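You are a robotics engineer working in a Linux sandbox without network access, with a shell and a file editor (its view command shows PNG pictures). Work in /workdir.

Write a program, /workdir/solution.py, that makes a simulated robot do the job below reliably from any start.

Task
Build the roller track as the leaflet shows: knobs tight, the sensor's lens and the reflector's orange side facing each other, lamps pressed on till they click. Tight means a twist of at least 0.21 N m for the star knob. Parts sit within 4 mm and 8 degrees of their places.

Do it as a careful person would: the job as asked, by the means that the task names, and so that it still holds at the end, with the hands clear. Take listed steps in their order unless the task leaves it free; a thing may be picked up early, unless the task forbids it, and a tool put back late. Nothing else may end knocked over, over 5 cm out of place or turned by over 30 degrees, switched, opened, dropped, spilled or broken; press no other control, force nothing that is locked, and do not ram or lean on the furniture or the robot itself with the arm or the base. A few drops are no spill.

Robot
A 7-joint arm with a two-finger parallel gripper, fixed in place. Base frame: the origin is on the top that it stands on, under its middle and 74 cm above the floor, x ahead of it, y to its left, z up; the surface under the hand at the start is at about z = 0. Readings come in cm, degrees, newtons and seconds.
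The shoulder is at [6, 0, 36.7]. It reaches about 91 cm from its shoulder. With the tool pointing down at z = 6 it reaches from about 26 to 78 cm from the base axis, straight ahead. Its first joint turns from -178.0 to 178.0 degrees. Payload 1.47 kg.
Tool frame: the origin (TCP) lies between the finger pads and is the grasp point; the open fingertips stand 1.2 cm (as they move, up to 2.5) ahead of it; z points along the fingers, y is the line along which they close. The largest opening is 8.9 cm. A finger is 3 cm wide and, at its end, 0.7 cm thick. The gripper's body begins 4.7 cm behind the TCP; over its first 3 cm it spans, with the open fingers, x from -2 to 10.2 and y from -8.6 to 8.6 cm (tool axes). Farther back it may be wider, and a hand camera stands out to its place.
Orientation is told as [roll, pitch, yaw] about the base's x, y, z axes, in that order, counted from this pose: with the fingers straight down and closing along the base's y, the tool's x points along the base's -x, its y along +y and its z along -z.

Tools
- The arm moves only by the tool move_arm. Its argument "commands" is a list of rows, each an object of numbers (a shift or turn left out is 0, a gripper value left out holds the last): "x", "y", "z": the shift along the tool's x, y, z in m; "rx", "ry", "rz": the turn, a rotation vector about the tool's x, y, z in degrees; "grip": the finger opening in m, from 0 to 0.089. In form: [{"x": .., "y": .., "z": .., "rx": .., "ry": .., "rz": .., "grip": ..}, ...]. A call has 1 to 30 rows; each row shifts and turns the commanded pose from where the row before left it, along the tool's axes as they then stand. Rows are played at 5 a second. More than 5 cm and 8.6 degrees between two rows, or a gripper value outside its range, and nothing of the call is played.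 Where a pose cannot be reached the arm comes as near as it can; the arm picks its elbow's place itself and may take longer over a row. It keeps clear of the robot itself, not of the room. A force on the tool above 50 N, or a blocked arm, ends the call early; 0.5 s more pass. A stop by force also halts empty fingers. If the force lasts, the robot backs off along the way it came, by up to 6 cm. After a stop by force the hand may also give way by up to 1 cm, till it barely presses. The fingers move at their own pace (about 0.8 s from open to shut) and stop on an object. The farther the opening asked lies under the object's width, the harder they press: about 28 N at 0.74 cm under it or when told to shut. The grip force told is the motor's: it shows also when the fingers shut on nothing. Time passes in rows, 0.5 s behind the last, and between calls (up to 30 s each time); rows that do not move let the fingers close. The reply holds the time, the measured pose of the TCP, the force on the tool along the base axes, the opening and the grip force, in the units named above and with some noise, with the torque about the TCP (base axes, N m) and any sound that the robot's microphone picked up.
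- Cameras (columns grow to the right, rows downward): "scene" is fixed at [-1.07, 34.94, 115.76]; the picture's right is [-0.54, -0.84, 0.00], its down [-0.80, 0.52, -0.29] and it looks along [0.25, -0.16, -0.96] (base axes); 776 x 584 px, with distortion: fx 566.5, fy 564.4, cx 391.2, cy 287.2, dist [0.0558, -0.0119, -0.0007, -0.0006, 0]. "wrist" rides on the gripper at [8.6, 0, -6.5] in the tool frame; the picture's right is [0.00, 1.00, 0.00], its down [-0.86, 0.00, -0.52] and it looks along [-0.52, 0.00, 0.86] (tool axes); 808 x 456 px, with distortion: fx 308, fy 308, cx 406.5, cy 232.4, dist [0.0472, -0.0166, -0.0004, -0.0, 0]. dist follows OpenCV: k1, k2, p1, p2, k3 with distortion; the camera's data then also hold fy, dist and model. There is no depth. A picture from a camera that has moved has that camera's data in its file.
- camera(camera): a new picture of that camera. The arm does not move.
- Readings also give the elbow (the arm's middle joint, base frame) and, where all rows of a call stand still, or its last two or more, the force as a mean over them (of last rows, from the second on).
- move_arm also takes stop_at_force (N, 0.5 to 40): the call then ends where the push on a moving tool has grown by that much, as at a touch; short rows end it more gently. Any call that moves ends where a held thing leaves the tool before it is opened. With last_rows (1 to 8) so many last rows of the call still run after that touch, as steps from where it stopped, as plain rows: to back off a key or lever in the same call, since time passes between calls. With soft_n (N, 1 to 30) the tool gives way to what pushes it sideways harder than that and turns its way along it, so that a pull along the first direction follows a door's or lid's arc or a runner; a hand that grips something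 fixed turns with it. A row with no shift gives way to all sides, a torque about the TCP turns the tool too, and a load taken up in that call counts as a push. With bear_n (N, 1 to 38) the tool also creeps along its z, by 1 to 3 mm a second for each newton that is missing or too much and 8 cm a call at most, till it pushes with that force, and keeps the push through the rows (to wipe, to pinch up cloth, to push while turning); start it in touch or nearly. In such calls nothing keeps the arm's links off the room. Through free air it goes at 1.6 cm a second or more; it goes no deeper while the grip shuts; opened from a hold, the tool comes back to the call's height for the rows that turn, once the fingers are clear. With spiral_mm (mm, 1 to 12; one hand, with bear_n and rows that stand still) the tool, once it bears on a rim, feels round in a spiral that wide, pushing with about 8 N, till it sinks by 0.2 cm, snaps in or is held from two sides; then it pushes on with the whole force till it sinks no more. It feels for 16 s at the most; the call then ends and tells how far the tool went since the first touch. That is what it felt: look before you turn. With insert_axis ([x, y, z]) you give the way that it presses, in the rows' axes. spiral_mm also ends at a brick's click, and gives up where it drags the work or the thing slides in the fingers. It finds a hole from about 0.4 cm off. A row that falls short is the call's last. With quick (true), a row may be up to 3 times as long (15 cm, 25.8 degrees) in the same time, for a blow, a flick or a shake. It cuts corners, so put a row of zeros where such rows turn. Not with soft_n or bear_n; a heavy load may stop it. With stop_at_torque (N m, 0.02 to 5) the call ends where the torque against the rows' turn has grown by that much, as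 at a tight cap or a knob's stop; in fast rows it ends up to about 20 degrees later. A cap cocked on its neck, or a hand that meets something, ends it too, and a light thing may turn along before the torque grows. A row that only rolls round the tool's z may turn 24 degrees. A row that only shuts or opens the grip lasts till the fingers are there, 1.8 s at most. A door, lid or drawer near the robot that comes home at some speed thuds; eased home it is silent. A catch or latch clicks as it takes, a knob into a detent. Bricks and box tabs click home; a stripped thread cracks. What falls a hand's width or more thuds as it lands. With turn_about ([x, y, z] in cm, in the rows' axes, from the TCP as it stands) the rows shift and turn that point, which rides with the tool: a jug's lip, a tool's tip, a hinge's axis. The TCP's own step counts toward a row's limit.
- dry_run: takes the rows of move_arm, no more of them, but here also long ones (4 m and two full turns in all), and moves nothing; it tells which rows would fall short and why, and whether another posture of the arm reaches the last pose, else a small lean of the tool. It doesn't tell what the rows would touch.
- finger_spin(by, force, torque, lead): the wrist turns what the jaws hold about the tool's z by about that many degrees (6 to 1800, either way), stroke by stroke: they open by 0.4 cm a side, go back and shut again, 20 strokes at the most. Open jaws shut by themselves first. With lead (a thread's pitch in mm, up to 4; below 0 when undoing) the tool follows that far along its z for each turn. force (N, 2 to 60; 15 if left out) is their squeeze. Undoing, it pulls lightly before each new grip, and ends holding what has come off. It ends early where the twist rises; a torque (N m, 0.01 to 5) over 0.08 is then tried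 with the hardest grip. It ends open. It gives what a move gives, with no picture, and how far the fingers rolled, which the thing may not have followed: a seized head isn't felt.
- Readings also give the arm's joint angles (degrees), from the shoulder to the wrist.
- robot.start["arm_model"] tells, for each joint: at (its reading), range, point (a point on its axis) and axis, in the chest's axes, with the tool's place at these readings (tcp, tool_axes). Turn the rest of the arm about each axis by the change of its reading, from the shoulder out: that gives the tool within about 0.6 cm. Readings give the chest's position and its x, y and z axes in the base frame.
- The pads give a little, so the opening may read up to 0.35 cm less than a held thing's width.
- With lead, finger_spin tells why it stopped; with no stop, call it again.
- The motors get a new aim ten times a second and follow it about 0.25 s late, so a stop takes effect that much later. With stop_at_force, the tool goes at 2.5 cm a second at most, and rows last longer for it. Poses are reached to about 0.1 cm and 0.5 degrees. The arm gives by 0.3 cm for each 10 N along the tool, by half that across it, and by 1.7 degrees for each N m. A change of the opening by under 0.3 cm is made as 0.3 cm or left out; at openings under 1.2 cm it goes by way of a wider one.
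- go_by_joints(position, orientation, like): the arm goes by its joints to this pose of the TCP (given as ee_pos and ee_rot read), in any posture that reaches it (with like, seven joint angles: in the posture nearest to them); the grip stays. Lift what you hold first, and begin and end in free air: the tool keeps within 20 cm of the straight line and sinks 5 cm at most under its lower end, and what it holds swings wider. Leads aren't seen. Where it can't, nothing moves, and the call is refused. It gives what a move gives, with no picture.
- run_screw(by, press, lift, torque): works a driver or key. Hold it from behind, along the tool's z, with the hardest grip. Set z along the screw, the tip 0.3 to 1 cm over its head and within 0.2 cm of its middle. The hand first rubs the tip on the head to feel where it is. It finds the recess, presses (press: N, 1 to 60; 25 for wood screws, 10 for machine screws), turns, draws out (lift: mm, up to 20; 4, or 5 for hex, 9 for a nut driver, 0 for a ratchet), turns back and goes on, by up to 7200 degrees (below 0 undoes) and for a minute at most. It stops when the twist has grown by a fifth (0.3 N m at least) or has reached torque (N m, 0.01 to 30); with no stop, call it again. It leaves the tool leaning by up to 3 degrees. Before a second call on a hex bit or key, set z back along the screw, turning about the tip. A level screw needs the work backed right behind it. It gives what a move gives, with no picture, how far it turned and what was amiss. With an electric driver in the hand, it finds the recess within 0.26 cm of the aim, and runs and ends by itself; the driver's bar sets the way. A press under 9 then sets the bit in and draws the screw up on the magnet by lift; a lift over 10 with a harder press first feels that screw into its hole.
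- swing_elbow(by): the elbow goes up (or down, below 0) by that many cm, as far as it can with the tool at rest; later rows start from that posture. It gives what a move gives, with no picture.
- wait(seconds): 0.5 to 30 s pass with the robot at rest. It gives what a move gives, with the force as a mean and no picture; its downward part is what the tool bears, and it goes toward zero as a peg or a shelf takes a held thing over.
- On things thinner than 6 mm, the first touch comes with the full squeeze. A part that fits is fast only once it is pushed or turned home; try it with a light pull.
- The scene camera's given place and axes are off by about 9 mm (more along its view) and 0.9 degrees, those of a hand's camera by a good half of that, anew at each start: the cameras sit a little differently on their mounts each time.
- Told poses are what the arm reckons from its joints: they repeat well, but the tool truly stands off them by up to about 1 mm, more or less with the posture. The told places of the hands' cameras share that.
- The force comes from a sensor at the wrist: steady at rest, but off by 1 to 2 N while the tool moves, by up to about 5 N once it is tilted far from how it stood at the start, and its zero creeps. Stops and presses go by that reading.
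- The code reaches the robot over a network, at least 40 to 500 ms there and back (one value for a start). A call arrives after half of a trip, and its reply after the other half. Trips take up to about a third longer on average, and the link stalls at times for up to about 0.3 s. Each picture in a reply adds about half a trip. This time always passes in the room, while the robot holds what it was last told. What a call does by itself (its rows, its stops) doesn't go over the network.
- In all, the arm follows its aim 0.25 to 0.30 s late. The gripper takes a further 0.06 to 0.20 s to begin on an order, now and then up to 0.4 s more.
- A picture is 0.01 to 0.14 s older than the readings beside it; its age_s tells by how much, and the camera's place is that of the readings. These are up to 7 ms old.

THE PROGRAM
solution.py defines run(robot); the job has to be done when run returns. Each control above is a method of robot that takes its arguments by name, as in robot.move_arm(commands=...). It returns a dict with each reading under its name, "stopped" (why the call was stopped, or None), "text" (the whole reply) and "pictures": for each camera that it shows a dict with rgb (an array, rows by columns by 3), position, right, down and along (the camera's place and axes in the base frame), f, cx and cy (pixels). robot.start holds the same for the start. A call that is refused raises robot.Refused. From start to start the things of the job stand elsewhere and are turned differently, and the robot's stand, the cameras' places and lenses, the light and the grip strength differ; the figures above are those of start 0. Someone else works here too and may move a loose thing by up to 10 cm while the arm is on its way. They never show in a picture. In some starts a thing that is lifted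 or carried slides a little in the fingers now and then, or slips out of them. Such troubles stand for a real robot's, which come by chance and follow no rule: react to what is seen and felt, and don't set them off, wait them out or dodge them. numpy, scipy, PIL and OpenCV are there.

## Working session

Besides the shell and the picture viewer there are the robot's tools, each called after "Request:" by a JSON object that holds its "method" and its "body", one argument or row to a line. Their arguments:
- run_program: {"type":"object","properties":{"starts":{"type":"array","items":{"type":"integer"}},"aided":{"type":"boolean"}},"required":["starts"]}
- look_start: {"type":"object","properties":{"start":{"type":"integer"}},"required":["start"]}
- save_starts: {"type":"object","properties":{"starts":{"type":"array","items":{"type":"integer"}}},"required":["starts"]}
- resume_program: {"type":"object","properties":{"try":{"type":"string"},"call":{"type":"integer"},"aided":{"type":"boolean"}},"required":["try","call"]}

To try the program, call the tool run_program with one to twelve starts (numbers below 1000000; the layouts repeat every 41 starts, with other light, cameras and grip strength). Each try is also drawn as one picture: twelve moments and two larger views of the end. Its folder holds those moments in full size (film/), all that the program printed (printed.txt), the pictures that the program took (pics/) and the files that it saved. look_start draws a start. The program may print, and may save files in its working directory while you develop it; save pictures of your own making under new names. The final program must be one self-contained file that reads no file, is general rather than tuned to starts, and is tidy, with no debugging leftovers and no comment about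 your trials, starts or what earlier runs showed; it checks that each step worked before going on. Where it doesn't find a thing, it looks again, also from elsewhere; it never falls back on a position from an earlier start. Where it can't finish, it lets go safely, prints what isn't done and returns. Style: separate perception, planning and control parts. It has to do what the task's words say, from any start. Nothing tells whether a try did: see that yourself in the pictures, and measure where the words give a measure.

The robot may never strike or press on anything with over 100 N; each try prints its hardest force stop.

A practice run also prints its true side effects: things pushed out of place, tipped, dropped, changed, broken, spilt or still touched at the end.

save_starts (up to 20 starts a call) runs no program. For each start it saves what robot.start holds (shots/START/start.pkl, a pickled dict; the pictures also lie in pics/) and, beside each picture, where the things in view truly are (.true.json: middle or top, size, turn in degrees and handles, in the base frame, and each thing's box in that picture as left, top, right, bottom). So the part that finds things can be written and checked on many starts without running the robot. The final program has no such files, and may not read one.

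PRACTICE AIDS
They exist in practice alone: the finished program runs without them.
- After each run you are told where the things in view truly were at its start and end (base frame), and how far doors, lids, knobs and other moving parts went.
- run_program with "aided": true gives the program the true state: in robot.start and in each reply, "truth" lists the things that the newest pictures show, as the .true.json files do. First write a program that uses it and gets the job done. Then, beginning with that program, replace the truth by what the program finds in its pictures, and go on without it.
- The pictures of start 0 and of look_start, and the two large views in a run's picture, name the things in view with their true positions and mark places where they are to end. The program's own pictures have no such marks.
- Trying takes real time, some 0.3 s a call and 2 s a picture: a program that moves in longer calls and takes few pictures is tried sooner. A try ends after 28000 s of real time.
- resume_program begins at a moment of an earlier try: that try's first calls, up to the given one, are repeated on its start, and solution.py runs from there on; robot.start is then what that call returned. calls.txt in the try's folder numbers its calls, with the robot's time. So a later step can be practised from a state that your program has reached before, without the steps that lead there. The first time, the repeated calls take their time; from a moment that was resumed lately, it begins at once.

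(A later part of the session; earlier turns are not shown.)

```bash
cd /workdir; cat src/m_job.py
```

```text
# ======================================================================================
# Control: looking, taking, fitting
# ======================================================================================

UNSEEN = union([box((-45, 45), (-70, 70), (0, 14), PLAIN), box((24, 60), (-90, 90), (0, 28), PLAIN), WALL])


class Worker:
    """Carries out looks and moves, and checks each of them."""

    def __init__(self, robot):
        self.arm = Arm(robot)
        self.scene = self.planner = None
        self.held = self.grip = None
        self.way_out = []
        self.fixed = set()

    def travel(self, goal, obstacles=None):
        """Goes to a posture with whatever the hand holds; if there is no way from here, by the open room above."""
        room = Room(self.scene.obstacles(self.held) if obstacles is None else obstacles)
        load = apply(inverse(self.grip.tool), self.held.kind.points[::3]) if self.held else NO_POINTS
        if not self.take_route(goal, room, load):
            self.unwind(room, load)
            if not self.take_route(goal, room, load):
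                raise Setback('the arm did not get through')

    def take_route(self, goal, room, load):
        """Goes to a posture on a free route, and on another if the arm will not follow; tells whether it arrived."""
        arm, shunned = self.arm, []
        for attempt in range(4):
            corners = room.route(arm.joints, goal, arm.opening, load, shunned)
            if corners is None:
                break
            bend = (2.5 if self.held else 6.0) / (1 + attempt)
            stops = [stop for a, b in zip([arm.joints] + corners, corners) for stop in hops(a, b, bend)]
            missed = next((stop for stop in stops if not self.hop(stop, room, load)), None)
            if missed is None:
                return True
            shunned.append((arm.joints + missed) / 2)
        return False

    def unwind(self, room, load):
        """Frees the arm of a cramped posture: by rows up and out into the open, then into an easy posture there."""
        arm = self.arm
        for tool in room.way_into_the_open(arm.aim, arm.opening, load):
            arm.follow([tool], 2.0, stop_at_force=12)
            self.check_hold()
        joints = posture(arm.tool)[0]
        if joints is not None and arm.tool[2, 3] > OPEN_HEIGHT - 5:
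            arm.jump(arm.tool, joints)
            self.check_hold()

    def travel_to(self, station, joints):
        """Goes to where the work at a station begins; a station that is not reached is shunned from then on."""
        try:
            self.travel(joints)
        except Setback:
            if not self.has_lost_hold():
                self.planner.failures.append(station.tool)
            raise

    def hop(self, joints, room, load):
        """Goes to a posture by the joints, else by rows if these stay in free room; tells whether it arrived."""
        arm, tool = self.arm, tool_at(joints)
        arrived = arm.jump(tool, joints)
        self.check_hold()
        passed = None if arrived or (apart(arm.tool, tool)[1] > 25 and not self.held) else slide(arm.joints, [tool])
        if passed is not None and np.abs(passed[-1] - joints).max() < 45 and room.leeway(passed, arm.opening, load)[0].min() > 1:
            arrived = arm.follow([tool], 2.0, stop_at_force=15)
            self.check_hold()
        return arrived

    def has_lost_hold(self):
        return self.held and self.arm.opening < 0.5 * self.grip.width

    def check_hold(self):
        if self.has_lost_hold():
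            raise Setback(f'the {self.held.kind.name} slipped out of the fingers')

    def views_from(self, postures_, obstacles=None):
        views = []
        self.arm.grip(WIDE)
        for joints in postures_:
            with contextlib.suppress(Setback):
                self.travel(joints, obstacles)
                views.append(self.arm.look())
        if 2 * len(views) <= len(postures_):
            raise Setback('the camera did not get to where it can see')
        return views

    def survey_views(self, frame, turn=0):
        return self.views_from(survey_postures(frame, turn), UNSEEN.at(frame) + PEDESTAL)

    def views_of(self, spot, turn=0):
        room = Room(self.scene.obstacles())
        views = self.views_from(viewing_postures(spot, self.arm.seat, room, self.arm.joints, turn))
        for view in views:
            self.scene.register(view, spot)
        return views

    def get_bearings(self, start_pictures):
        """Finds the frame, learns how the hand's camera sits, and takes stock of the bench."""
        overhead = View(start_pictures['scene'], Camera())
        overhead.camera.balance([overhead.rgb])
        frame, score = spot_frame([overhead])
        frame = frame if score > 0.2 else flat_pose(35, 0, 0)
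        for attempt in range(4):
            views = self.survey_views(frame, 7 * attempt)
            self.arm.camera.balance([view.rgb for view in views])
            rough, (frame, _) = frame, spot_frame(views)
            if apart(rough, frame)[1] < 15:
                views += self.views_from(calibration_postures(frame), UNSEEN.at(frame) + PEDESTAL)
                frame, score = calibrate(frame, views, self.arm.camera)
                if score > 0.5:
                    self.scene = Scene(frame)
                    self.planner = Planner(self.scene)
                    return self.take_stock(views)
        raise Setback('the frame was not found')

    def take_stock(self, views):
        """Finds the furniture and all loose parts anew; looks closer at those that are in doubt."""
        scene = self.scene
        scene.find_furniture(views)
        scene.search(views, scene.loose())
        for _ in range(12):
            part = next((part for part in scene.loose() if not part.verified), None)
            if part is None:
                break
            self.look_again([part], part.middle(), older=views)
            if scene.missing(part.kind):
                scene.blanks.append((part.kind, part.middle()))
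                scene.search(views, [])

    def look_again(self, parts, spot, older=(), turn=0):
        """Looks about a spot from several sides, to find some parts anew and any that were knocked out of the track."""
        scene, views = self.scene, self.views_of(spot, turn)
        if older:
            scene.search(views + older, parts, spot)
        elif scene.find_anew(parts, views, spot):
            scene.find_anew(scene.displaced(views), views, spot)

    def withdraw(self):
        """Leads the hand out of a tight place on the way that was planned for that."""
        way, self.way_out = self.way_out, []
        if way:
            self.arm.follow(way, 0.8, stop_at_force=20 if self.held else 10)

    def approach(self, move):
        """Brings the open fingers about a part, checking by sight on the way; gives the correction to the plan."""
        arm, scene, part = self.arm, self.scene, move.part
        arm.grip(move.pick.opening)
        self.travel_to(move.pick, move.pick.empty_joints)
        planned, view = part.pose, arm.look()
        scene.prepare([view])
        part.pose, score = scene.refitted(part, view)
        far, turn = apart(planned @ pose(part.kind.middle), part.pose @ pose(part.kind.middle))
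        strays = scene.strays(view, part)
        faint, moved = score < 0.35, far > 0.6 or turn > 8
        if (faint and moved) or ((faint or moved) and not part.trusted):
            part.pose = planned
            strays += [] if part.trusted else [part]
        scene.doubts += [(stray.kind, stray.middle()) for stray in strays]
        if strays:
            raise Setback(f'the {strays[0].kind.name} is not where it was', strays)
        correction = part.pose @ inverse(planned)
        way = [correction @ tool for tool in move.pick.empty]
        self.way_out = way[1:]
        if not arm.follow(way[::-1], 0.6, stop_at_force=10):
            self.planner.failures.append(move.pick.tool)
            raise Setback(f'the fingers did not get to the {part.kind.name}', [part])
        return correction

    def grasp(self, move):
        arm, part, grip = self.arm, move.part, move.grip
        correction = self.approach(move)
        if part.kind is END_STOP and grip.width > 1:
            grip = self.reach_round(part, grip)
        arm.grip(0)
        if not grip.width - max(0.2, 0.15 * grip.width) < arm.opening < grip.width + 0.3:
            self.planner.failures.append(move.pick.tool)
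            arm.grip(move.pick.opening)
            part.verified = False
            raise Setback(f'the fingers did not close on the {part.kind.name}', [part])
        self.held, self.grip, arm.clicks = part, grip, 0
        return correction

    def reach_round(self, part, grip):
        """Lowers the fingertips beside the edges of a flat plate as far as they go; gives the grip that this makes."""
        arm = self.arm
        arm.grip(grip.width + 0.6)
        arm.follow([shifted(arm.aim, -0.6 * Z)], 0.15, stop_at_force=6)
        return grip._replace(tool=inverse(part.pose) @ arm.tool)

    def take(self, move):
        arm, correction = self.arm, self.grasp(move)
        lifted = arm.follow([correction @ tool for tool in move.pick.loaded[1:]], 0.6, stop_at_force=15)
        self.check_hold()
        if not lifted:
            self.planner.failures.append(move.pick.tool)
            arm.follow([correction @ move.pick.tool], 0.3, stop_at_force=8)
            self.let_go(move.pick.opening)
            raise Setback(f'the {move.part.kind.name} is caught', [move.part])
        self.way_out = []

    def shove(self, move):
        """Pushes or drags a part along the bench with the shut fingers, and finds it anew."""
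        arm, part, correction = self.arm, move.part, self.approach(move)
        start, end, *way_out = (correction @ tool for tool in move.pick.loaded)
        if move.on_top:
            arm.push(DRAG_PUSH)
        limits = dict(bear_n=DRAG_PUSH, soft_n=12) if move.on_top else dict(stop_at_force=9)
        arm.follow([shifted(arm.aim, end[:3, 3] - start[:3, 3])], 0.3, **limits)
        self.way_out = [shifted(tool, arm.aim[:3, 3] - end[:3, 3]) for tool in way_out]
        self.withdraw()
        before, part.pose = part.middle(), correction @ move.place
        self.look_again([part], part.middle())
        if any(length(other.middle() - before) < 1 for other in self.scene.loose(part.kind)):
            self.planner.failures += [move.pick.tool] * 3

    def let_go(self, opening):
        part, self.held = self.held, None
        part.pose, part.trusted = self.arm.tool @ inverse(self.grip.tool), False
        self.arm.grip(opening)

    def sight(self):
        """Looks at the part in the fingers and corrects the grip; gives the view."""
        view = self.arm.look()
        tool, score = self.scene.held_pose(self.held, self.grip, view)
        if score > 0.2:
            point = apply(tool @ inverse(self.grip.tool), self.grip.point)
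            self.grip = self.grip._replace(tool=tool, point=point)
        return view

    def line_up(self, move):
        """Brings the held part just over its place, correcting by sight; gives the tool's pose for that place."""
        arm, scene, step, frame = self.arm, self.scene, move.step, self.scene.frame
        for height in (HOVER - 3, (step.entry if step else 0) + 1.0, None):
            view = self.sight()
            if step:
                held = self.held.kind.shape.at(arm.tool @ inverse(self.grip.tool))
                frame = scene.frame_in(view, move.drop.place[:3, 3], frame, held)
            place = frame @ inverse(scene.frame) @ move.drop.place
            tool = place @ self.grip.tool
            there = arm.follow([shifted(tool, Z * (height or (step.entry if step else 0) + 0.8))], 0.6, stop_at_force=10)
            self.check_hold()
            if not there:
                self.planner.failures.append(move.drop.tool)
                raise Setback(f'the {self.held.kind.name} did not get to its place', spot=place[:3, 3])
        return tool

    def lower(self, tool):
        """Lowers the held part till it bears; gives how far it then is above its place."""
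        self.arm.follow([shifted(tool, -0.5 * Z)], 0.15, stop_at_force=7)
        self.check_hold()
        return self.arm.tool[2, 3] - tool[2, 3]

    def insert(self, tool, spiral, entry=0.0, wedged=False):
        """Lowers the held part into a slot or onto a peg, feeling for the way if it catches; tells whether it went in."""
        slack = 0.4 * entry if entry > 1.5 else 0.33
        if self.lower(tool) > slack or wedged:
            self.arm.feel(spiral)
            self.check_hold()
        return self.arm.tool[2, 3] - tool[2, 3] < slack

    def fix(self, step, tool):
        """Puts the held part aside, or lays, screws or clicks it into its place; tells whether it got there."""
        if step is None:
            return self.insert(tool, 4, wedged=True) if self.held.kind is END_STOP else self.lower(tool) < 0.6
        if step.fixing == 'laid':
            return self.insert(tool, 4, step.entry)
        if step.fixing == 'clicked':
            return self.insert(tool, 3) and self.click(step)
        if self.lower(tool) > step.entry + 0.8:
            return False
        if self.arm.screw(KNOB_TORQUE, KNOB_LEAD):
            self.fixed.add(step)
        else:
            self.planner.failures.append(tool)
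        return True

    def click(self, step):
        """Presses the held lamp home and listens for it. One that stays silent is eased off and pressed harder."""
        arm = self.arm
        for force in LAMP_PUSHES:
            arm.push(force)
            self.check_hold()
            if arm.clicks > 0:
                self.fixed.add(step)
                return True
            arm.push(2)
            arm.follow([shifted(arm.aim, 0.45 * Z)], 0.15)
        return False

    def deliver(self, move):
        """Carries the held part to the bench or into the track, lets go and checks by sight."""
        arm, step = self.arm, move.step
        self.travel_to(move.drop, move.drop.loaded_joints)
        for _ in range(3):
            self.way_out = move.drop.loaded[-1:]
            if self.fix(step, self.line_up(move)):
                return self.leave(move)
            self.way_out = [shifted(arm.aim, Z * (move.drop.loaded[-1][2, 3] - arm.aim[2, 3]))]
            self.withdraw()
            self.check_hold()
        self.planner.failures.append(move.drop.tool)
        raise Setback(f'the {move.part.kind.name} does not go in', spot=move.drop.place[:3, 3])

    def leave(self, move):
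        arm, scene, part, step = self.arm, self.scene, move.part, move.step
        self.let_go(move.drop.opening)
        self.way_out = [arm.aim @ inverse(move.drop.tool) @ tool for tool in move.drop.empty[1:]]
        self.withdraw()
        if step and step.fixing == 'clicked' and arm.clicks < 1:
            self.fixed.discard(step)
        part.pose, view = move.drop.place, arm.look()
        scene.register(view, part.middle(), part.solid())
        scene.prepare([view])
        part.pose, score = scene.as_left(part, view)
        aslant = part.kind in (RAIL, END_STOP) and abs(part.pose[2, 2]) < 0.95
        if score < 0.3 or aslant or (step and not self.is_done(step, part)):
            raise Setback(f'the {part.kind.name} does not sit as it should', [part])
        part.score, part.step, part.clear, part.handled = max(score, SURE), step, True, True

    def is_done(self, step, part):
        return sits(step, part.pose, self.scene.frame) and (step.fixing == 'laid' or step in self.fixed)

    def set_down(self):
        """Gets rid of the held part: on the bare bench if it can be, else gently where the hand is."""
        part = self.held
        move = self.planner.set_down(part, self.grip)
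        if move:
            with contextlib.suppress(Setback):
                return self.deliver(move)
        if self.held:
            start = self.arm.aim
            self.arm.follow([shifted(start, -start[2, 3] * Z)], 0.3, stop_at_force=7)
            self.let_go(self.grip.width + 1.5)
            self.way_out = [shifted(self.arm.aim, HOVER * Z)]
        self.withdraw()
        raise Setback(f'the {part.kind.name} was left where the hand was', [part])


# ======================================================================================
# The job
# ======================================================================================

UNWORKABLE = (ArithmeticError, LookupError, ValueError, cv2.error)


class Job:
    """Works through the leaflet; after a setback it looks again and goes on from what it sees."""

    def __init__(self, robot):
        self.worker = Worker(robot)
        self.start_pictures = robot.start['pictures']
        self.surveys = 0

    def open_steps(self):
        return [step for step in STEPS if not (self.worker.scene and self.worker.scene.fitted(step))]

    def survey(self):
        worker, self.surveys = self.worker, self.surveys + 1
        views = worker.survey_views(worker.scene.frame, (9, -6, 4, -10)[self.surveys % 4])
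        worker.take_stock(views)
        worker.scene.search(views, [], None, tumbled_guesses)

    def advance(self, step):
        """Makes one move toward a step."""
        worker, scene, planner = self.worker, self.worker.scene, self.worker.planner
        for part in scene.loose(step.kind):
            far, turn = misfit(step, part.pose, scene.frame)
            if worker.is_done(step, part):
                part.step = step
                return
            move = step.fixing != 'laid' and far < step.entry + 0.3 and turn < 10 and planner.regrip(part, step)
            if move:
                worker.grasp(move)
                worker.fix(step, worker.arm.aim)
                return worker.leave(move._replace(drop=move.drop._replace(place=scene.frame @ step.place)))
        move = planner.clearing_move(step) or planner.next_move(step)
        if move is None:
            return self.survey()
        if isinstance(move, Shove):
            return worker.shove(move)
        if move.step and not move.part.front_known:
            move.part.front_known = True
            return worker.look_again([move.part], move.part.middle(), turn=40)
        worker.take(move)
        worker.deliver(move)

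    def recover(self, setback):
        worker, doubtful, spot = self.worker, setback.doubtful, setback.spot
        if worker.has_lost_hold():
            doubtful, spot = [worker.held], worker.arm.tool[:3, 3] * (1, 1, 0) + 2 * Z
            worker.let_go(worker.grip.width + 1.5)
            worker.scene.parts.remove(doubtful[0])
        worker.withdraw()
        if worker.held:
            worker.set_down()
        if spot is not None:
            worker.look_again(doubtful, spot)
            if any(worker.scene.missing(part.kind) for part in doubtful):
                self.survey()

    def attempt(self, action, *arguments):
        """Runs an action, and recovers from it and from the recovery if need be."""
        for _ in range(4):
            try:
                return action(*arguments)
            except (Setback, *UNWORKABLE) as trouble:
                setback = trouble if isinstance(trouble, Setback) else Setback(f'a pose could not be worked out ({trouble})')
                print(f'Looking again: {setback}.')
                action, arguments = self.recover, (setback,)

    def build(self):
        self.worker.get_bearings(self.start_pictures)
        if any(map(self.worker.scene.missing, KINDS)):
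            self.attempt(self.survey)
        tries = collections.Counter()
        while self.open_steps() and self.surveys < 8:
            step = self.open_steps()[0]
            tries[step] += 1
            if tries[step] > 20:
                break
            if tries[step] % 7 == 0:
                self.attempt(self.survey)
            self.attempt(self.advance, step)
            if not self.open_steps():
                self.attempt(self.worker.look_again, [], apply(self.worker.scene.frame, (0, 0, 6)))
            elif step.kind is END_STOP and self.worker.scene.fitted(step):
                self.attempt(self.worker.look_again, [], self.worker.scene.fitted(step).middle())

    def finish(self):
        """Leaves the hand empty and clear of the work, and tells what is not done."""
        worker = self.worker
        with contextlib.suppress(Setback):
            worker.withdraw()
            if worker.held:
                worker.set_down()
        if worker.scene:
            with contextlib.suppress(Setback):
                worker.travel(calibration_postures(shifted(worker.scene.frame, 8 * Z))[1])
        left = self.open_steps()
        print('Not done: ' + ', '.join(step.name for step in left) + '.' if left else 'The roller track is built.')


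def run(robot):
    job = Job(robot)
    try:
        job.build()
    except (Setback, robot.Refused, *UNWORKABLE) as trouble:
        print(f'Stopped: {trouble}.')
    finally:
        job.finish()
```

```bash
cd /workdir; cat v/lg.sh; for s in 123 128; do echo "=== $s"; W=170 bash v/lg.sh 038_start$s "stop" | tail -70; done
```

```text
# usage: lg.sh run_start [from-pattern] ; compact log
f=/workdir/runs/$1/log.txt
awk -v p="${2:-start}" '$0~p{f=1} f' $f | grep -v "held score\|  frame \|stop_at_force': 7" | sed 's/stopped in row/row/; s/the force on the tool changed by as much as was asked; the commanded[a-z ]*//' | cut -c1-${W:-200}
=== 123
   796 #363    grasped w 6.99
   809 #366  SETBACK the end stop is caught  [('end stop', array([-13. ,  38.8,   0.6]))]
   813 #367   look_again ['end stop'] [-13.02  38.78   0.62]
   832 #380    search 5 views cpu 0.62 [('end stop', [-13.0, 38.7, 0.2], -0.0, 0.66)]  []
   832 #380  SURVEY
   868 #408    search 12 views cpu 5.09 [('guide rail', [3.0, -25.7, 1.2], 1.0, 0.72), ('guide rail', [1.6, -32.3, 1.3], 0.99, 0.69), ('end stop', [-13.0, 38.7, 0.2], -0.
   868 #408   look_again ['end stop'] [-13.02  38.69   0.21]
   903 #423    search 17 views cpu 1.25 [('end stop', [-13.0, 38.7, 0.2], 0.0, 0.65)]  []
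   903 #423    search 12 views cpu 0.49 []  []
   903 #423  ADVANCE end stop
   903 #423   MOVE end stop at [-13.   38.7   0.2] -> [-6. 38.  5.] lean 0,52 cost 5.4,2.1,13.2 op 8.8,8.8 ways 2
   912 #427    refit approach end stop score 0.62 moved [0.01 0.05] err [-0.03 -0.07 -0.01]
   920 #430        move_arm {'stop_at_force': 6} [-12.81  41.74   1.71] w 7.56 F [0.5, -0.4, 1.5] row 5: [] [] 
   922 #431    grasped w 6.99
   937 #438  SETBACK the end stop did not get to its place  []
   943 #439   set_down
   956 #449        move_arm {'stop_at_force': 10} [-3.26 40.74  6.68] w 3.97 F [0.2, 2.7, 0.5] row 1: the held thing left the tool; the commanded pose is now the measured
   965 #452  SETBACK the end stop was left where the hand was  [('end stop', array([-2.4, 37.6,  4.4]))]
   965 #452   look_again ['end stop'] [-2.44 37.65  4.39]
   981 #464    search 5 views cpu 7.08 [('end stop', [-3.4, 37.7, 3.0], -0.03, 0.75)]  []
   981 #464  ADVANCE end stop
   981 #464   MOVE end stop at [-3.4 37.7  3. ] -> [ 2. 37.  5.] lean 2,52 cost 4.0,0.1,13.5 op 8.8,7.8 ways 2
   995 #468    refit approach end stop score 0.56 moved [0.04 0.39] err [ 0.   -0.01  0.04]
  1005 #472    grasped w 6.99
  1023 #482    lowered, above 0.01
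  1040 #483        move_arm {'bear_n': 10, 'spiral_mm': 4} [ 1.45 37.31  5.3 ] w 6.99 F [0.9, 1.5, 6.2] None [] [] tool's z of: [200.0, -230.0] the tool went since the fi
  1048 #486    refit as_left end stop score 0.09 moved [0.11 1.49] err [-1.56  0.13  2.03]
  1048 #486  SETBACK the end stop does not sit as it should  [('end stop', array([ 1.6, 37.3,  5. ]))]
  1048 #486   look_again ['end stop'] [ 1.58 37.26  5.03]
  1064 #498    search 5 views cpu 4.61 [] MISSING ['end stop']
  1064 #498    search 5 views cpu 4.24 [('end stop', [3.1, 37.1, 3.0], -0.01, 0.83)]  []
  1064 #498  ADVANCE end stop
  1064 #498   MOVE end stop at [ 3.1 37.1  3. ] -> [ 2. 37.  5.] lean 1,52 cost 4.0,0.1,13.5 op 8.8,7.8 ways 2
  1079 #502    refit approach end stop score 0.62 moved [0.04 0.5 ] err [ 0.   -0.05  0.02]
  1089 #506    grasped w 6.95
  1107 #516    lowered, above 0.41
  1124 #517        move_arm {'bear_n': 10, 'spiral_mm': 4} [ 1.48 37.29  5.21] w 6.95 F [-2.1, 4.0, 4.7] None [] [] ut the tool's z of: [130.0, -220.0] the tool went sinc
  1132 #520    refit as_left end stop score 0.18 moved [0.24 0.06] err [-0.91 -0.    2.03]
  1132 #520  SETBACK the end stop does not sit as it should  [('end stop', array([ 1.9, 37.2,  5. ]))]
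  1132 #520   look_again ['end stop'] [ 1.92 37.23  5.04]
  1148 #532    search 5 views cpu 2.38 [('end stop', [2.8, 37.1, 3.0], 0.01, 0.8)]  []
  1148 #532  ADVANCE end stop
  1148 #532   MOVE end stop at [ 2.8 37.1  3. ] -> [ 2. 37.  5.] lean 1,52 cost 4.0,0.1,13.5 op 8.8,7.8 ways 2
  1157 #536    refit approach end stop score 0.62 moved [0.04 0.39] err [-0.04 -0.07  0.03]
  1167 #540    grasped w 6.95
  1169 #541        move_arm {'stop_at_force': 15} [ 2.77 37.15  6.76] w 4.41 F [0.6, 0.0, 0.2] row 6: the held thing left the tool; the commanded pose is now the measured
  1171 #542        move_arm {'stop_at_force': 8} [ 2.8  37.25  5.68] w 0.0 F [0.8, -0.1, 0.9] row 7: [] [] 
  1173 #543  SETBACK the end stop is caught  [('end stop', array([ 2.8, 37.2,  5.3]))]
  1177 #544   look_again ['end stop'] [ 2.81 37.24  5.25]
  1193 #556    search 5 views cpu 0.82 [('end stop', [2.7, 37.3, 3.1], -0.05, 0.74)]  []
  1193 #556  ADVANCE end stop
  1193 #556   MOVE end stop at [ 2.7 37.3  3.1] -> [ 6. 37.  5.] lean 3,52 cost 5.6,0.8,12.6 op 8.8,8.2 ways 2
  1200 #560    refit approach end stop score 0.66 moved [0.03 0.61] err [ 0.03 -0.    0.08]
  1210 #564    grasped w 6.99
  1231 #574    lowered, above 0.16
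  1249 #575        move_arm {'bear_n': 10, 'spiral_mm': 4} [ 5.12 33.16  5.3 ] w 6.99 F [0.6, 4.8, 6.4] None [] [] ool's z of: [30.0, -360.0] the tool went since the firs
  1255 #578    refit as_left end stop score 0.01 moved [0.14 2.18] 
  1255 #578  SETBACK the end stop does not sit as it should  [('end stop', array([ 5.7, 36.9,  5. ]))]
  1255 #578   look_again ['end stop'] [ 5.71 36.89  5.03]
  1371 #589  SETBACK the camera did not get to where it can see  []
  1371 #589  ADVANCE end stop
  1371 #589   MOVE end stop at [ 5.7 36.9  5. ] -> end stop lean 40,12 cost 0.0,6.9,1.8 op 2.2,2.2 ways 2
  1400 #592  SETBACK the arm did not get through  []
  1400 #592  ADVANCE end stop
  1400 #592   MOVE end stop at [ 5.7 36.9  5. ] -> end stop lean 40,12 cost 1.2,8.6,1.1 op 2.2,2.2 ways 2
  1428 #595  SETBACK the arm did not get through  []
  1428 #595  SURVEY
  1591 #620  SETBACK the camera did not get to where it can see  []
  1591 #620  CAP
  1618 #622  END frame [32.49 13.97 -0.01] 0.04
=== 128
  1006 #432  SURVEY
  1046 #462    search 12 views cpu 6.27 [('guide rail', [3.0, -31.9, 1.2], 1.0, 0.62), ('guide rail', [2.9, -32.3, 2.0], 0.09, 0.61), ('end stop', [19.0, -11.6, 0.5], -0.
  1046 #462   look_again ['end stop'] [ 18.98 -11.56   0.5 ]
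  1077 #478    search 17 views cpu 4.02 [('end stop', [19.0, -11.5, 0.4], 0.04, 0.69)]  []
  1077 #478    search 12 views cpu 0.41 []  []
  1077 #478  ADVANCE end stop
  1077 #478   MOVE SHOVE top=False end stop at [ 19.  -11.5   0.4] by [-0.1 -6.   0. ] lean 0 cost 0.4
  1115 #483    refit approach end stop score 0.6 moved [0.14 1.95] err [-0.15  0.    0.09]
  1130 #486   look_again ['end stop'] [ 18.84 -17.59   0.45]
  1150 #502    search 5 views cpu 1.14 [('end stop', [19.1, -17.8, 0.4], 0.02, 0.69)]  []
  1150 #502  ADVANCE end stop
  1150 #502   MOVE end stop at [ 19.1 -17.8   0.4] -> [-2. 36.  5.] lean 1,52 cost 8.2,0.4,12.6 op 8.8,8.8 ways 2
  1161 #508    refit approach end stop score 0.59 moved [0.07 0.56] err [-0.09  0.1   0.1 ]
  1170 #512    grasped w 7.0
  1194 #525    lowered, above 0.01
  1211 #526        move_arm {'bear_n': 10, 'spiral_mm': 4} [-2.42 30.58  5.78] w 7.0 F [-1.2, -3.0, 9.0] None [] [] he tool's z of: [290.0, -60.0] the tool went since the
  1218 #528        move_arm {'stop_at_force': 10} [-9.6  30.27 11.11] w 8.76 F [0.2, 0.1, 0.1] None ['heard: thud'] [] 
  1218 #529    refit as_left end stop score 0.07 moved [0.35 0.45] err [-0.94 -0.07  2.04]
  1218 #529  SETBACK the end stop does not sit as it should  [('end stop', array([-1.3, 35.9,  5. ]))]
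  1218 #529   look_again ['end stop'] [-1.29 35.87  5.03]
  1235 #542    search 5 views cpu 2.76 [('end stop', [-0.4, 36.0, 3.0], -0.02, 0.84)]  []
  1235 #542  ADVANCE end stop
  1235 #542   MOVE end stop at [-0.4 36.   3. ] -> [-5. 36.  5.] lean 1,52 cost 4.0,0.1,13.4 op 8.8,7.8 ways 2
  1243 #546    refit approach end stop score 0.55 moved [0.06 0.28] err [0.01 0.01 0.04]
  1252 #550    grasped w 6.96
  1268 #560    lowered, above -0.01
  1285 #561        move_arm {'bear_n': 10, 'spiral_mm': 4} [-4.93 35.74  5.27] w 6.96 F [-0.3, -2.9, 8.3] None [] [] e tool's z of: [240.0, -150.0] the tool went since th
  1291 #564    refit as_left end stop score 0.0 moved [0.3  0.87] 
  1291 #564  SETBACK the end stop does not sit as it should  [('end stop', array([-5.7, 35.5,  5. ]))]
  1291 #564   look_again ['end stop'] [-5.67 35.51  5.03]
  1308 #577    search 5 views cpu 4.24 [('end stop', [-9.4, 34.3, 0.2], -0.0, 0.74)]  []
  1308 #577  ADVANCE end stop
  1308 #577   MOVE SHOVE top=True end stop at [-9.4 34.3  0.2] by [-3.  -0.1  0. ] lean 0 cost 1.5
  1342 #581    refit approach end stop score 0.58 moved [0.06 0.46] err [-0.11 -0.03 -0.02]
  1342 #581    refit strays sensor score 0.0 moved [0.01 0.01] 
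  1342 #581  SETBACK the sensor is not where it was  [('sensor', array([-18.1,  30.5,   4. ]))]
  1342 #581   look_again ['sensor'] [-18.07  30.47   3.99]
  1362 #597    search 5 views cpu 3.87 [('sensor', [-31.4, 31.1, 1.0], -0.01, 0.58)]  []
  1362 #597    search 5 views cpu 6.74 [('sensor', [-31.4, 31.1, 1.0], -0.01, 0.58)]  []
  1362 #597  ADVANCE end stop
  1362 #597   MOVE SHOVE top=True end stop at [-9.5 34.3  0.2] by [-6.  -0.2  0. ] lean 0 cost 1.5
  1398 #601    refit approach end stop score 0.67 moved [0.06 2.32] err [-0.08 -0.04  0.04]
  1405 #603        move_arm {'bear_n': 5, 'soft_n': 3} [-9.52 34.32  2.83] w 0.0 F [-0.2, -1.8, 5.4] None [] [] 05.6] elbow: [13.39, 21.49, 55.91] joints allow a turn abo
  1410 #604        move_arm {'bear_n': 5, 'soft_n': 12} [-16.02  34.18   2.84] w 0.0 F [1.7, 0.0, 5.1] None [] [] -97.4] elbow: [10.61, 21.59, 56.7] joints allow a turn a
  1414 #605   look_again ['end stop'] [-15.42  34.16  -0.02]
  1430 #617    search 5 views cpu 0.71 [('end stop', [-15.8, 34.3, 0.2], -0.0, 0.68)]  []
  1430 #617  ADVANCE end stop
  1430 #617   MOVE end stop at [-15.8  34.3   0.2] -> [-5. 36.  5.] lean 0,52 cost 4.3,0.0,12.5 op 8.8,8.8 ways 2
  1435 #621    refit approach end stop score 0.57 moved [0.05 0.7 ] err [-0.02  0.01  0.04]
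  1435 #621    refit strays star knob score 0.08 moved [0.19 1.77] err [ 1.2  -0.56  0.18]
  1435 #621  SETBACK the star knob is not where it was  [('star knob', array([-30.3,  33.2,   1.5]))]
  1435 #621   look_again ['star knob'] [-30.27  33.21   1.47]
  1449 #633    search 5 views cpu 0.89 [('star knob', [-31.6, 33.6, 1.3], 0.24, 0.77)]  []
  1449 #633  ADVANCE end stop
  1449 #633   MOVE end stop at [-15.8  34.3   0.2] -> [-5. 36.  5.] lean 1,52 cost 4.3,0.0,12.5 op 8.8,8.8 ways 2
  1454 #637    refit approach end stop score 0.53 moved [0.04 0.26] err [-0.02  0.03  0.07]
  1464 #641    grasped w 7.0
  1479 #651    lowered, above 0.08
  1491 #652        move_arm {'bear_n': 10, 'spiral_mm': 4} [-4.08 35.26  5.46] w 7.0 F [0.6, 0.0, 0.9] row 2: it sank and bears again, or is held from two sides; the comm
  1496 #655    refit as_left end stop score 0.0 moved [0.25 1.98] 
  1496 #655  SETBACK the end stop does not sit as it should  [('end stop', array([-5.3, 35.8,  5. ]))]
  1496 #655   look_again ['end stop'] [-5.32 35.85  5.02]
  1513 #668    search 5 views cpu 3.78 [('end stop', [-8.6, 34.1, 0.7], 0.05, 0.72)]  []
  1513 #668  SURVEY
  1542 #697    search 12 views cpu 3.64 [('guide rail', [3.0, -31.9, 1.2], 1.0, 0.76), ('guide rail', [15.9, -7.3, 1.2], 1.0, 0.68), ('end stop', [-8.6, 34.1, 0.7], 0.09,
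  1542 #697   look_again ['sensor'] [-31.35  31.06   0.97]
  1594 #708     REFUSED go_by_joints it found no way there; nothing moved [-37. -49.   6. 120. -84. 151.  26.] [-153.  -96.   -6.  121.  -29.   81.  -16.] [-2. 14. 74.]
  1652 #723  SETBACK the camera did not get to where it can see  []
  1652 #723  CAP
  1659 #727  END frame [32.41 14.06  0.01] 0.09
```

```bash
cd /workdir; cat src/h_routes.py src/k_arm.py
```

```text
# ======================================================================================
# Planning: free room, and routes through it
# ======================================================================================

PALM_SKIN = PALM.skin(1.6)[0]
NO_POINTS = np.zeros((0, 3))
OPEN_HEIGHT = 34.0


@functools.lru_cache(maxsize=None)
def finger_skin(opening, spacing):
    fingers = finger_shapes(opening)
    pads = np.abs(fingers.centre[:, 2] - hand_tip(opening)) < 3
    return np.r_[fingers[pads].skin(spacing)[0], fingers[~pads].skin(2 * spacing)[0]]


def along(path, shift=0.8):
    """All poses on the straight ways from each pose of a path to the next."""
    return path[:1] + [step for before, after in zip(path, path[1:]) for step in between(before, after, shift)]


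class Room:
    """The free room between the table and the obstacles on it."""

    def __init__(self, obstacles):
        self.obstacles = obstacles

    def gaps(self, points, limit=2.0):
        return np.minimum(self.obstacles.distance(points, limit), points[..., 2] + 0.25)

    def swept(self, poses, points, limit=2.0):
        """For each pose, the least gap left by points that ride on it."""
        poses = np.array(poses)
        return self.gaps(poses[:, None, :3, 3] + points @ np.swapaxes(poses[:, :3, :3], 1, 2), limit).min(1)

    def free_run(self, points, way, farthest):
        """How far points can slide in a direction, grazing things at the most; thin things tell by how many sink in."""
        gaps = self.gaps(points + np.arange(0, farthest + 0.1, 0.5)[:, None, None] * way)
        sunk = np.clip(-gaps, 0, 0.2).sum(1)
        free = (gaps.min(1) > min(gaps[0].min(), 0) - 0.45) & (sunk < sunk[0] + 3)
        return 0.5 * np.append(free[1:], False).argmin()

    def hand_gap(self, poses, opening):
        """The least gap of the fingers; the palm has to keep farther off."""
        gap = self.swept(poses, finger_skin(round(opening, 1), 0.5), 1.0).min()
        return gap if gap < 0 else min(gap, self.swept(poses[::2] + poses[-1:], PALM_SKIN).min() - 0.7)

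    def limb_gaps(self, joints):
        """For each posture, the least gap of the forearm, of the yoke beside the wrist, and of the wrist."""
        elbow, wrist, _, fore, _ = limbs(joints)
        balls = [wrist + share * (elbow - wrist) for share in np.linspace(0, 1, 6)] + [carried(joints, -25 * Z[None])[:, 0]]
        balls += [wrist + fore @ spin(2, joints[:, 4]) @ offset for offset in YOKE]
        return self.gaps(np.stack(balls, 1), 12.0).min(1) - 6.5

    def leeway(self, joints, opening, load):
        """For each posture: the least gap to the things about, and to the arm itself."""
        own = np.minimum(trunk_gap(joints), trunk_gap(joints, load, 1.0) if len(load) else np.inf)
        points = carried(joints, np.r_[finger_skin(round(opening, 1), 1.2), PALM_SKIN[::3], load])
        return np.minimum(self.gaps(points, 3.0).min(1), self.limb_gaps(joints)), own

    def way_into_the_open(self, tool, opening, load):
        """Poses that lead the hand up and out to where it has room on all sides, pointing down; none if it is shut in."""
        out, points = unit(tool[:3, 3] * (1, 1, 0)), np.r_[finger_skin(round(opening, 1), 1.2), PALM_SKIN, load]
        free = pose(45 * out + OPEN_HEIGHT * Z, aligning(tool[:3, 2], -Z) @ tool[:3, :3])
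        least = min(self.swept([tool], points)[0] - 0.2, 1.0)
        ways = ([shifted(tool, by + max(24 - tool[2, 3], 2) * Z), free] for by in (0, -6 * out, 6 * out, -12 * out))
        return next((way for way in ways if self.swept(along([tool] + way), points).min() > least), [])

    def route(self, start, goal, opening, load=NO_POINTS, shunned=()):
        """Postures that lead from start to goal on straight joint lines, as low as is safe; None if none are found."""
        ends = np.array([start, goal])
        end_gaps, end_own = self.leeway(ends, opening, load)

        def free(joints):
            """Near its ends a route may be tighter than elsewhere. A laden arm keeps off singular postures."""
            gaps, own = self.leeway(joints, opening, load)
            away = length(limbs(joints)[2][:, None] - limbs(ends)[2])
            turned_away = np.abs(joints[:, None] - ends).max(2)
            good = ((gaps >= np.minimum(2.5, (end_gaps - 0.4 + 0.15 * away).min(1)))
                    & (own >= np.minimum(3.5, (end_own - 0.4 + 0.02 * turned_away).min(1))))
            fine = possible(joints) & (nimbleness(joints) > 0.1 if len(load) else True)
            for other in shunned:
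                fine &= np.abs(joints - other).max(1) > 15
            return good & (fine | (turned_away.min(1) < 15))

        def passable(a, b):
            line = np.linspace(a, b, int(np.abs(a - b).max() / 2) + 2)
            return free(line[::-5]).all() and free(line).all()

        if passable(start, goal):
            return [goal]
        above = waypoints(start, goal)
        route = shortest_route(np.r_[ends, above[possible(above) & free(above)]], passable)
        detour = None if route else grown_route(start, goal, passable, np.random.default_rng(len(shunned)))
        return shortest_route(np.array([start, goal] + detour[1:-1]), passable) if detour else route


def shortest_route(nodes, passable):
    """The cheapest chain of postures from the first of some to the second, or None."""
    lengths, checked = leg_lengths(nodes), functools.lru_cache(None)(lambda i, j: passable(nodes[i], nodes[j]))
    while True:
        before, path = dijkstra(lengths, indices=0, return_predecessors=True)[1], [1]
        while path[0] > 0:
            path.insert(0, before[path[0]])
        if path[0] < 0:
            return None
        blocked = next((leg for leg in zip(path, path[1:]) if not checked(*sorted(leg))), None)
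        if blocked is None:
            return list(nodes[path[1:]])
        lengths[blocked] = lengths[blocked[::-1]] = np.inf


def grown_route(start, goal, passable, chance):
    """A chain of postures found by growing a tree from each end toward random postures, or None."""
    trees = ([[start]], [[goal]])
    for i in range(3000):
        side = i % 2
        aim = start + chance.random(7) * (goal - start) + chance.normal(0, 20 + i / 80, 7)
        chain = min(trees[side], key=lambda chain: length(chain[-1] - aim))
        new = chain[-1] + unit(aim - chain[-1]) * chance.uniform(10, 50)
        tcp = limbs(new)[2]
        if possible(new) and tcp[2] < 60 and tcp[0] > -25 and passable(chain[-1], new):
            trees[side].append(chain + [new])
            other = min(trees[1 - side], key=lambda chain: length(chain[-1] - new))
            if passable(new, other[-1]):
                return (chain + [new] + other[::-1])[::-1 if side else 1]
    return None


def leg_lengths(nodes):
    """The cost of going from each posture to each other: the tool's way, the joints' turn and a stop."""
    tcp, middle = limbs(nodes)[2], limbs((nodes[:, None] + nodes) / 2)[2]
    way = length(middle - tcp)
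    return way + way.T + np.abs(nodes[:, None] - nodes).max(2) / 8 + 6


def waypoints(start, goal):
    """Postures above the ends of a route, drawn in or let out, and between them."""
    found = []
    for joints, height, pull in itertools.product((start, goal), (14, 20, 27, 36), (0, 0.6)):
        tool = tool_at(joints)
        out = tool[:3, 3] * (1, 1, 0)
        near = posture(shifted(tool, Z * max(3, height - tool[2, 3]) + pull * (44 * unit(out) - out)), joints)[0]
        found.append(joints if near is None else near)
    found = np.array(found)
    return np.r_[found, (found[:8] + found[8:]) / 2]


def hops(start, goal, bend):
    """Splits a joint line so that no hop bends off the straight way by more than bend cm, or twice as many degrees."""
    first, middle, last = (tool_at(joints) for joints in (start, (start + goal) / 2, goal))
    far, turn = apart(middle, nudged(first, difference(first, last) / 2))
    if far < bend and turn < 2 * bend and np.abs(goal - start).max() < 150:
        return [goal]
    return hops(start, (start + goal) / 2, bend) + hops((start + goal) / 2, goal, bend)


def survey_postures(frame, turn=0):
    """Postures from which the hand's camera sees the whole bench; toward the mast the hand stays back and looks round."""
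    found = []
    for azimuth, far in zip((100, 80, 60, 42, 22, 8, -10, -28, -45, -62, -80, -100), itertools.cycle((False, True))):
        yaw = heading(frame[:3, 0]) + azimuth + turn
        tools = (pose(spin(2, yaw - back) @ X * (56 if far else 40) + 38 * Z, pointing(yaw, 28 if far else 16))
                 for back in range(0, 70, 5))
        found += itertools.islice((joints for joints, effort in map(posture, tools) if effort < 1.3), 1)
    return found


def calibration_postures(frame):
    """Postures over the frame that differ by a roll of the last joint alone."""
    spot = apply(frame, (4, 0, 25))
    joints = posture(pose(spot, pointing(heading(spot - SHOULDER))))[0]
    return [np.r_[joints[:6], roll] for roll in (-135, -45, 45, 135)]


def viewing_postures(spot, seat, room, start, turn=0):
    """Postures from which the hand's camera sees a spot from above and from all sides that it can."""
    outward, found = heading(spot - SHOULDER) + turn, []
    sides = [[(outward + side + more, tilt) for more, tilt in ((0, 0), (-25, 0), (25, 0), (0, 12))] for side in (-80, 0, 80)]
    above = [(outward + more, tilt) for tilt in (31, 18) for more in (0, -50, 50)]
    behind = [(outward + more, tilt) for tilt in (58, 48) for more in (0, -30, 30)]
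    for choices in [above, *sides, behind]:
        for distance, (yaw, tilt) in itertools.product((25, 32, 40), choices):
            axes = pointing(yaw, tilt)
            tool = pose(spot - axes @ (seat[:3, 3] + seat[:3, 2] * distance), axes)
            if room.swept([tool], np.r_[finger_skin(WIDE, 1.2), PALM_SKIN], 4.0)[0] > 3.5:
                joints, effort = posture(tool, found[-1] if found else start)
                if effort < 7 and joints[3] < (154 if abs(joints[4]) > 120 else 160) and room.limb_gaps(joints[None])[0] > 3:
                    found.append(joints)
                    break
    return found


# ======================================================================================
# Control: the arm, its fingers and its camera
# ======================================================================================

class Setback(Exception):
    """Something did not go as planned; the job looks again at a spot or the parts in doubt, and goes on from there."""

    def __init__(self, what, doubtful=(), spot=None):
        super().__init__(what)
        self.doubtful, self.spot = list(doubtful), doubtful[0].middle() if doubtful else spot


class Arm:
    def __init__(self, robot):
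        self.robot = robot
        self.camera = Camera()
        self.clicks = 0
        self.take(robot.start)
        self.seat = inverse(self.tool) @ View(self.picture(), self.camera).told

    def take(self, reply, aim=None):
        """Keeps a reply's readings. Rows count from the commanded pose, which aim keeps track of; a pop undoes a click."""
        self.reply = reply
        self.tool = pose(reply['ee_pos'], Rotation.from_euler('xyz', reply['ee_rot'], degrees=True).as_matrix() @ DOWN)
        self.joints = np.array(reply['joint angles'], float)
        self.force = np.array(reply['wrist_force'], float)
        self.opening = reply['width']
        self.stopped = reply['stopped']
        sounds = ' '.join(re.findall(r'heard:.*', reply['text']))
        self.clicks += len(re.findall('snap|click', sounds)) - sounds.count('pop')
        far, turn = (np.inf, np.inf) if aim is None or self.stopped else apart(aim, self.tool)
        self.aim = nudged(aim, 0.4 * difference(aim, self.tool)) if far < 0.3 and turn < 1.2 else self.tool

    def rows(self, poses):
        rows = []
        for before, after in zip([self.aim] + poses, poses):
            step = inverse(before) @ after
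            values = np.r_[step[:3, 3] / 100, Rotation.from_matrix(step[:3, :3]).as_rotvec(degrees=True)]
            rows.append(dict(zip(('x', 'y', 'z', 'rx', 'ry', 'rz'), values.tolist())))
        return rows

    def follow(self, path, pace=4.5, **options):
        """Moves straight from pose to pose, pace cm a row at most; tells whether it arrived."""
        poses = []
        for before, after in zip([self.aim] + path, path):
            poses += between(before, after, pace, 8.0)
        for first in range(0, len(poses), 30):
            batch = poses[first:first + 30]
            far, turn = apart(self.aim, batch[0])
            if far > 4.95 or turn > 8.5:
                return False
            self.take(self.robot.move_arm(commands=self.rows(batch), **options), batch[-1])
            if self.stopped:
                return False
        far, turn = apart(self.tool, path[-1])
        return far < 0.5 and turn < 2.5

    def jump(self, tool, joints):
        """Goes by the joints to a pose; tells whether it arrived."""
        angles = Rotation.from_matrix(tool[:3, :3] @ DOWN).as_euler('xyz', degrees=True)
        try:
            self.take(self.robot.go_by_joints(position=tool[:3, 3].tolist(), orientation=angles.tolist(),
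                                              like=joints.tolist()), tool)
        except self.robot.Refused:
            return False
        return not self.stopped and apart(self.tool, tool)[0] < 1.0

    def grip(self, opening):
        self.take(self.robot.move_arm(commands=[{'grip': float(np.clip(opening, 0, WIDE)) / 100}]), self.aim)

    def picture(self):
        return self.robot.camera(camera='wrist')['pictures']['wrist']

    def look(self):
        view = View(self.picture(), self.camera, opening=self.opening)
        view.tool = view.told @ inverse(self.seat)
        return view

    def feel(self, spiral):
        """Bears down lightly and feels round for the way in."""
        down = (-self.aim[2, :3]).tolist()
        self.take(self.robot.move_arm(commands=[{}, {}], bear_n=10, spiral_mm=spiral, insert_axis=down))

    def push(self, force):
        """Pushes along the fingers with a force, giving way to the sides."""
        self.take(self.robot.move_arm(commands=[{}] * 10, bear_n=force, soft_n=3))

    def screw(self, torque, lead):
        """Turns what the fingers hold till something stops it; tells whether that was the torque."""
        for _ in range(4):
            self.take(self.robot.finger_spin(by=1080, force=20, torque=torque, lead=lead))
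            if self.stopped:
                break
        return 'rose to the torque' in self.reply['text']
```

```bash
cd /workdir; awk '/#57[5-9] /||/#58[0-9] /||/#59[0-5] /' runs/038_start123/log.txt | cut -c1-330; sed -n '575,597p' runs/038_start123/calls.txt | cut -c1-260; ls runs/038_start123/state | tail -8
```

```text
  1249 #575        move_arm {'bear_n': 10, 'spiral_mm': 4} [ 5.12 33.16  5.3 ] w 6.99 F [0.6, 4.8, 6.4] None [] [] ool's z of: [30.0, -360.0] the tool went since the first touch: [0.08, -0.07, -0.24] chest position: [-0.01, -0.02, 36.68] chest axes: [[1.0, 0.0, 0.0001], [0.0, 1.0, 0.0001], [-0.0001, -0.0001, 1.0]]
  1255 #578    refit as_left end stop score 0.01 moved [0.14 2.18] 
  1255 #578  SETBACK the end stop does not sit as it should  [('end stop', array([ 5.7, 36.9,  5. ]))]
  1255 #578   look_again ['end stop'] [ 5.71 36.89  5.03]
  1371 #589  SETBACK the camera did not get to where it can see  []
  1371 #589  ADVANCE end stop
  1371 #589   MOVE end stop at [ 5.7 36.9  5. ] -> end stop lean 40,12 cost 0.0,6.9,1.8 op 2.2,2.2 ways 2
  1400 #592  SETBACK the arm did not get through  []
  1400 #592  ADVANCE end stop
  1400 #592   MOVE end stop at [ 5.7 36.9  5. ] -> end stop lean 40,12 cost 1.2,8.6,1.1 op 2.2,2.2 ways 2
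  1428 #595  SETBACK the arm did not get through  []
  1428 #595  SURVEY
575 1248.7 s move_arm
576 1250.9 s move_arm
577 1255.0 s move_arm
578 1255.2 s camera
579 1256.7 s move_arm
580 1266.7 s move_arm
581 1267.7 s move_arm
582 1288.1 s move_arm
583 1289.1 s move_arm
584 1312.3 s move_arm
585 1313.2 s move_arm
586 1340.2 s move_arm
587 1341.2 s move_arm
588 1370.2 s move_arm
589 1371.2 s move_arm
590 1386.8 s move_arm
591 1399.3 s move_arm
592 1400.2 s move_arm
593 1413.8 s move_arm
594 1427.4 s move_arm
595 1428.4 s move_arm
596 1443.1 s move_arm
597 1447.8 s move_arm
0578_look.pkl
0578_setback.pkl
0589_advance.pkl
0589_setback.pkl
0592_advance.pkl
0592_setback.pkl
0595_setback.pkl
0620_setback.pkl
```

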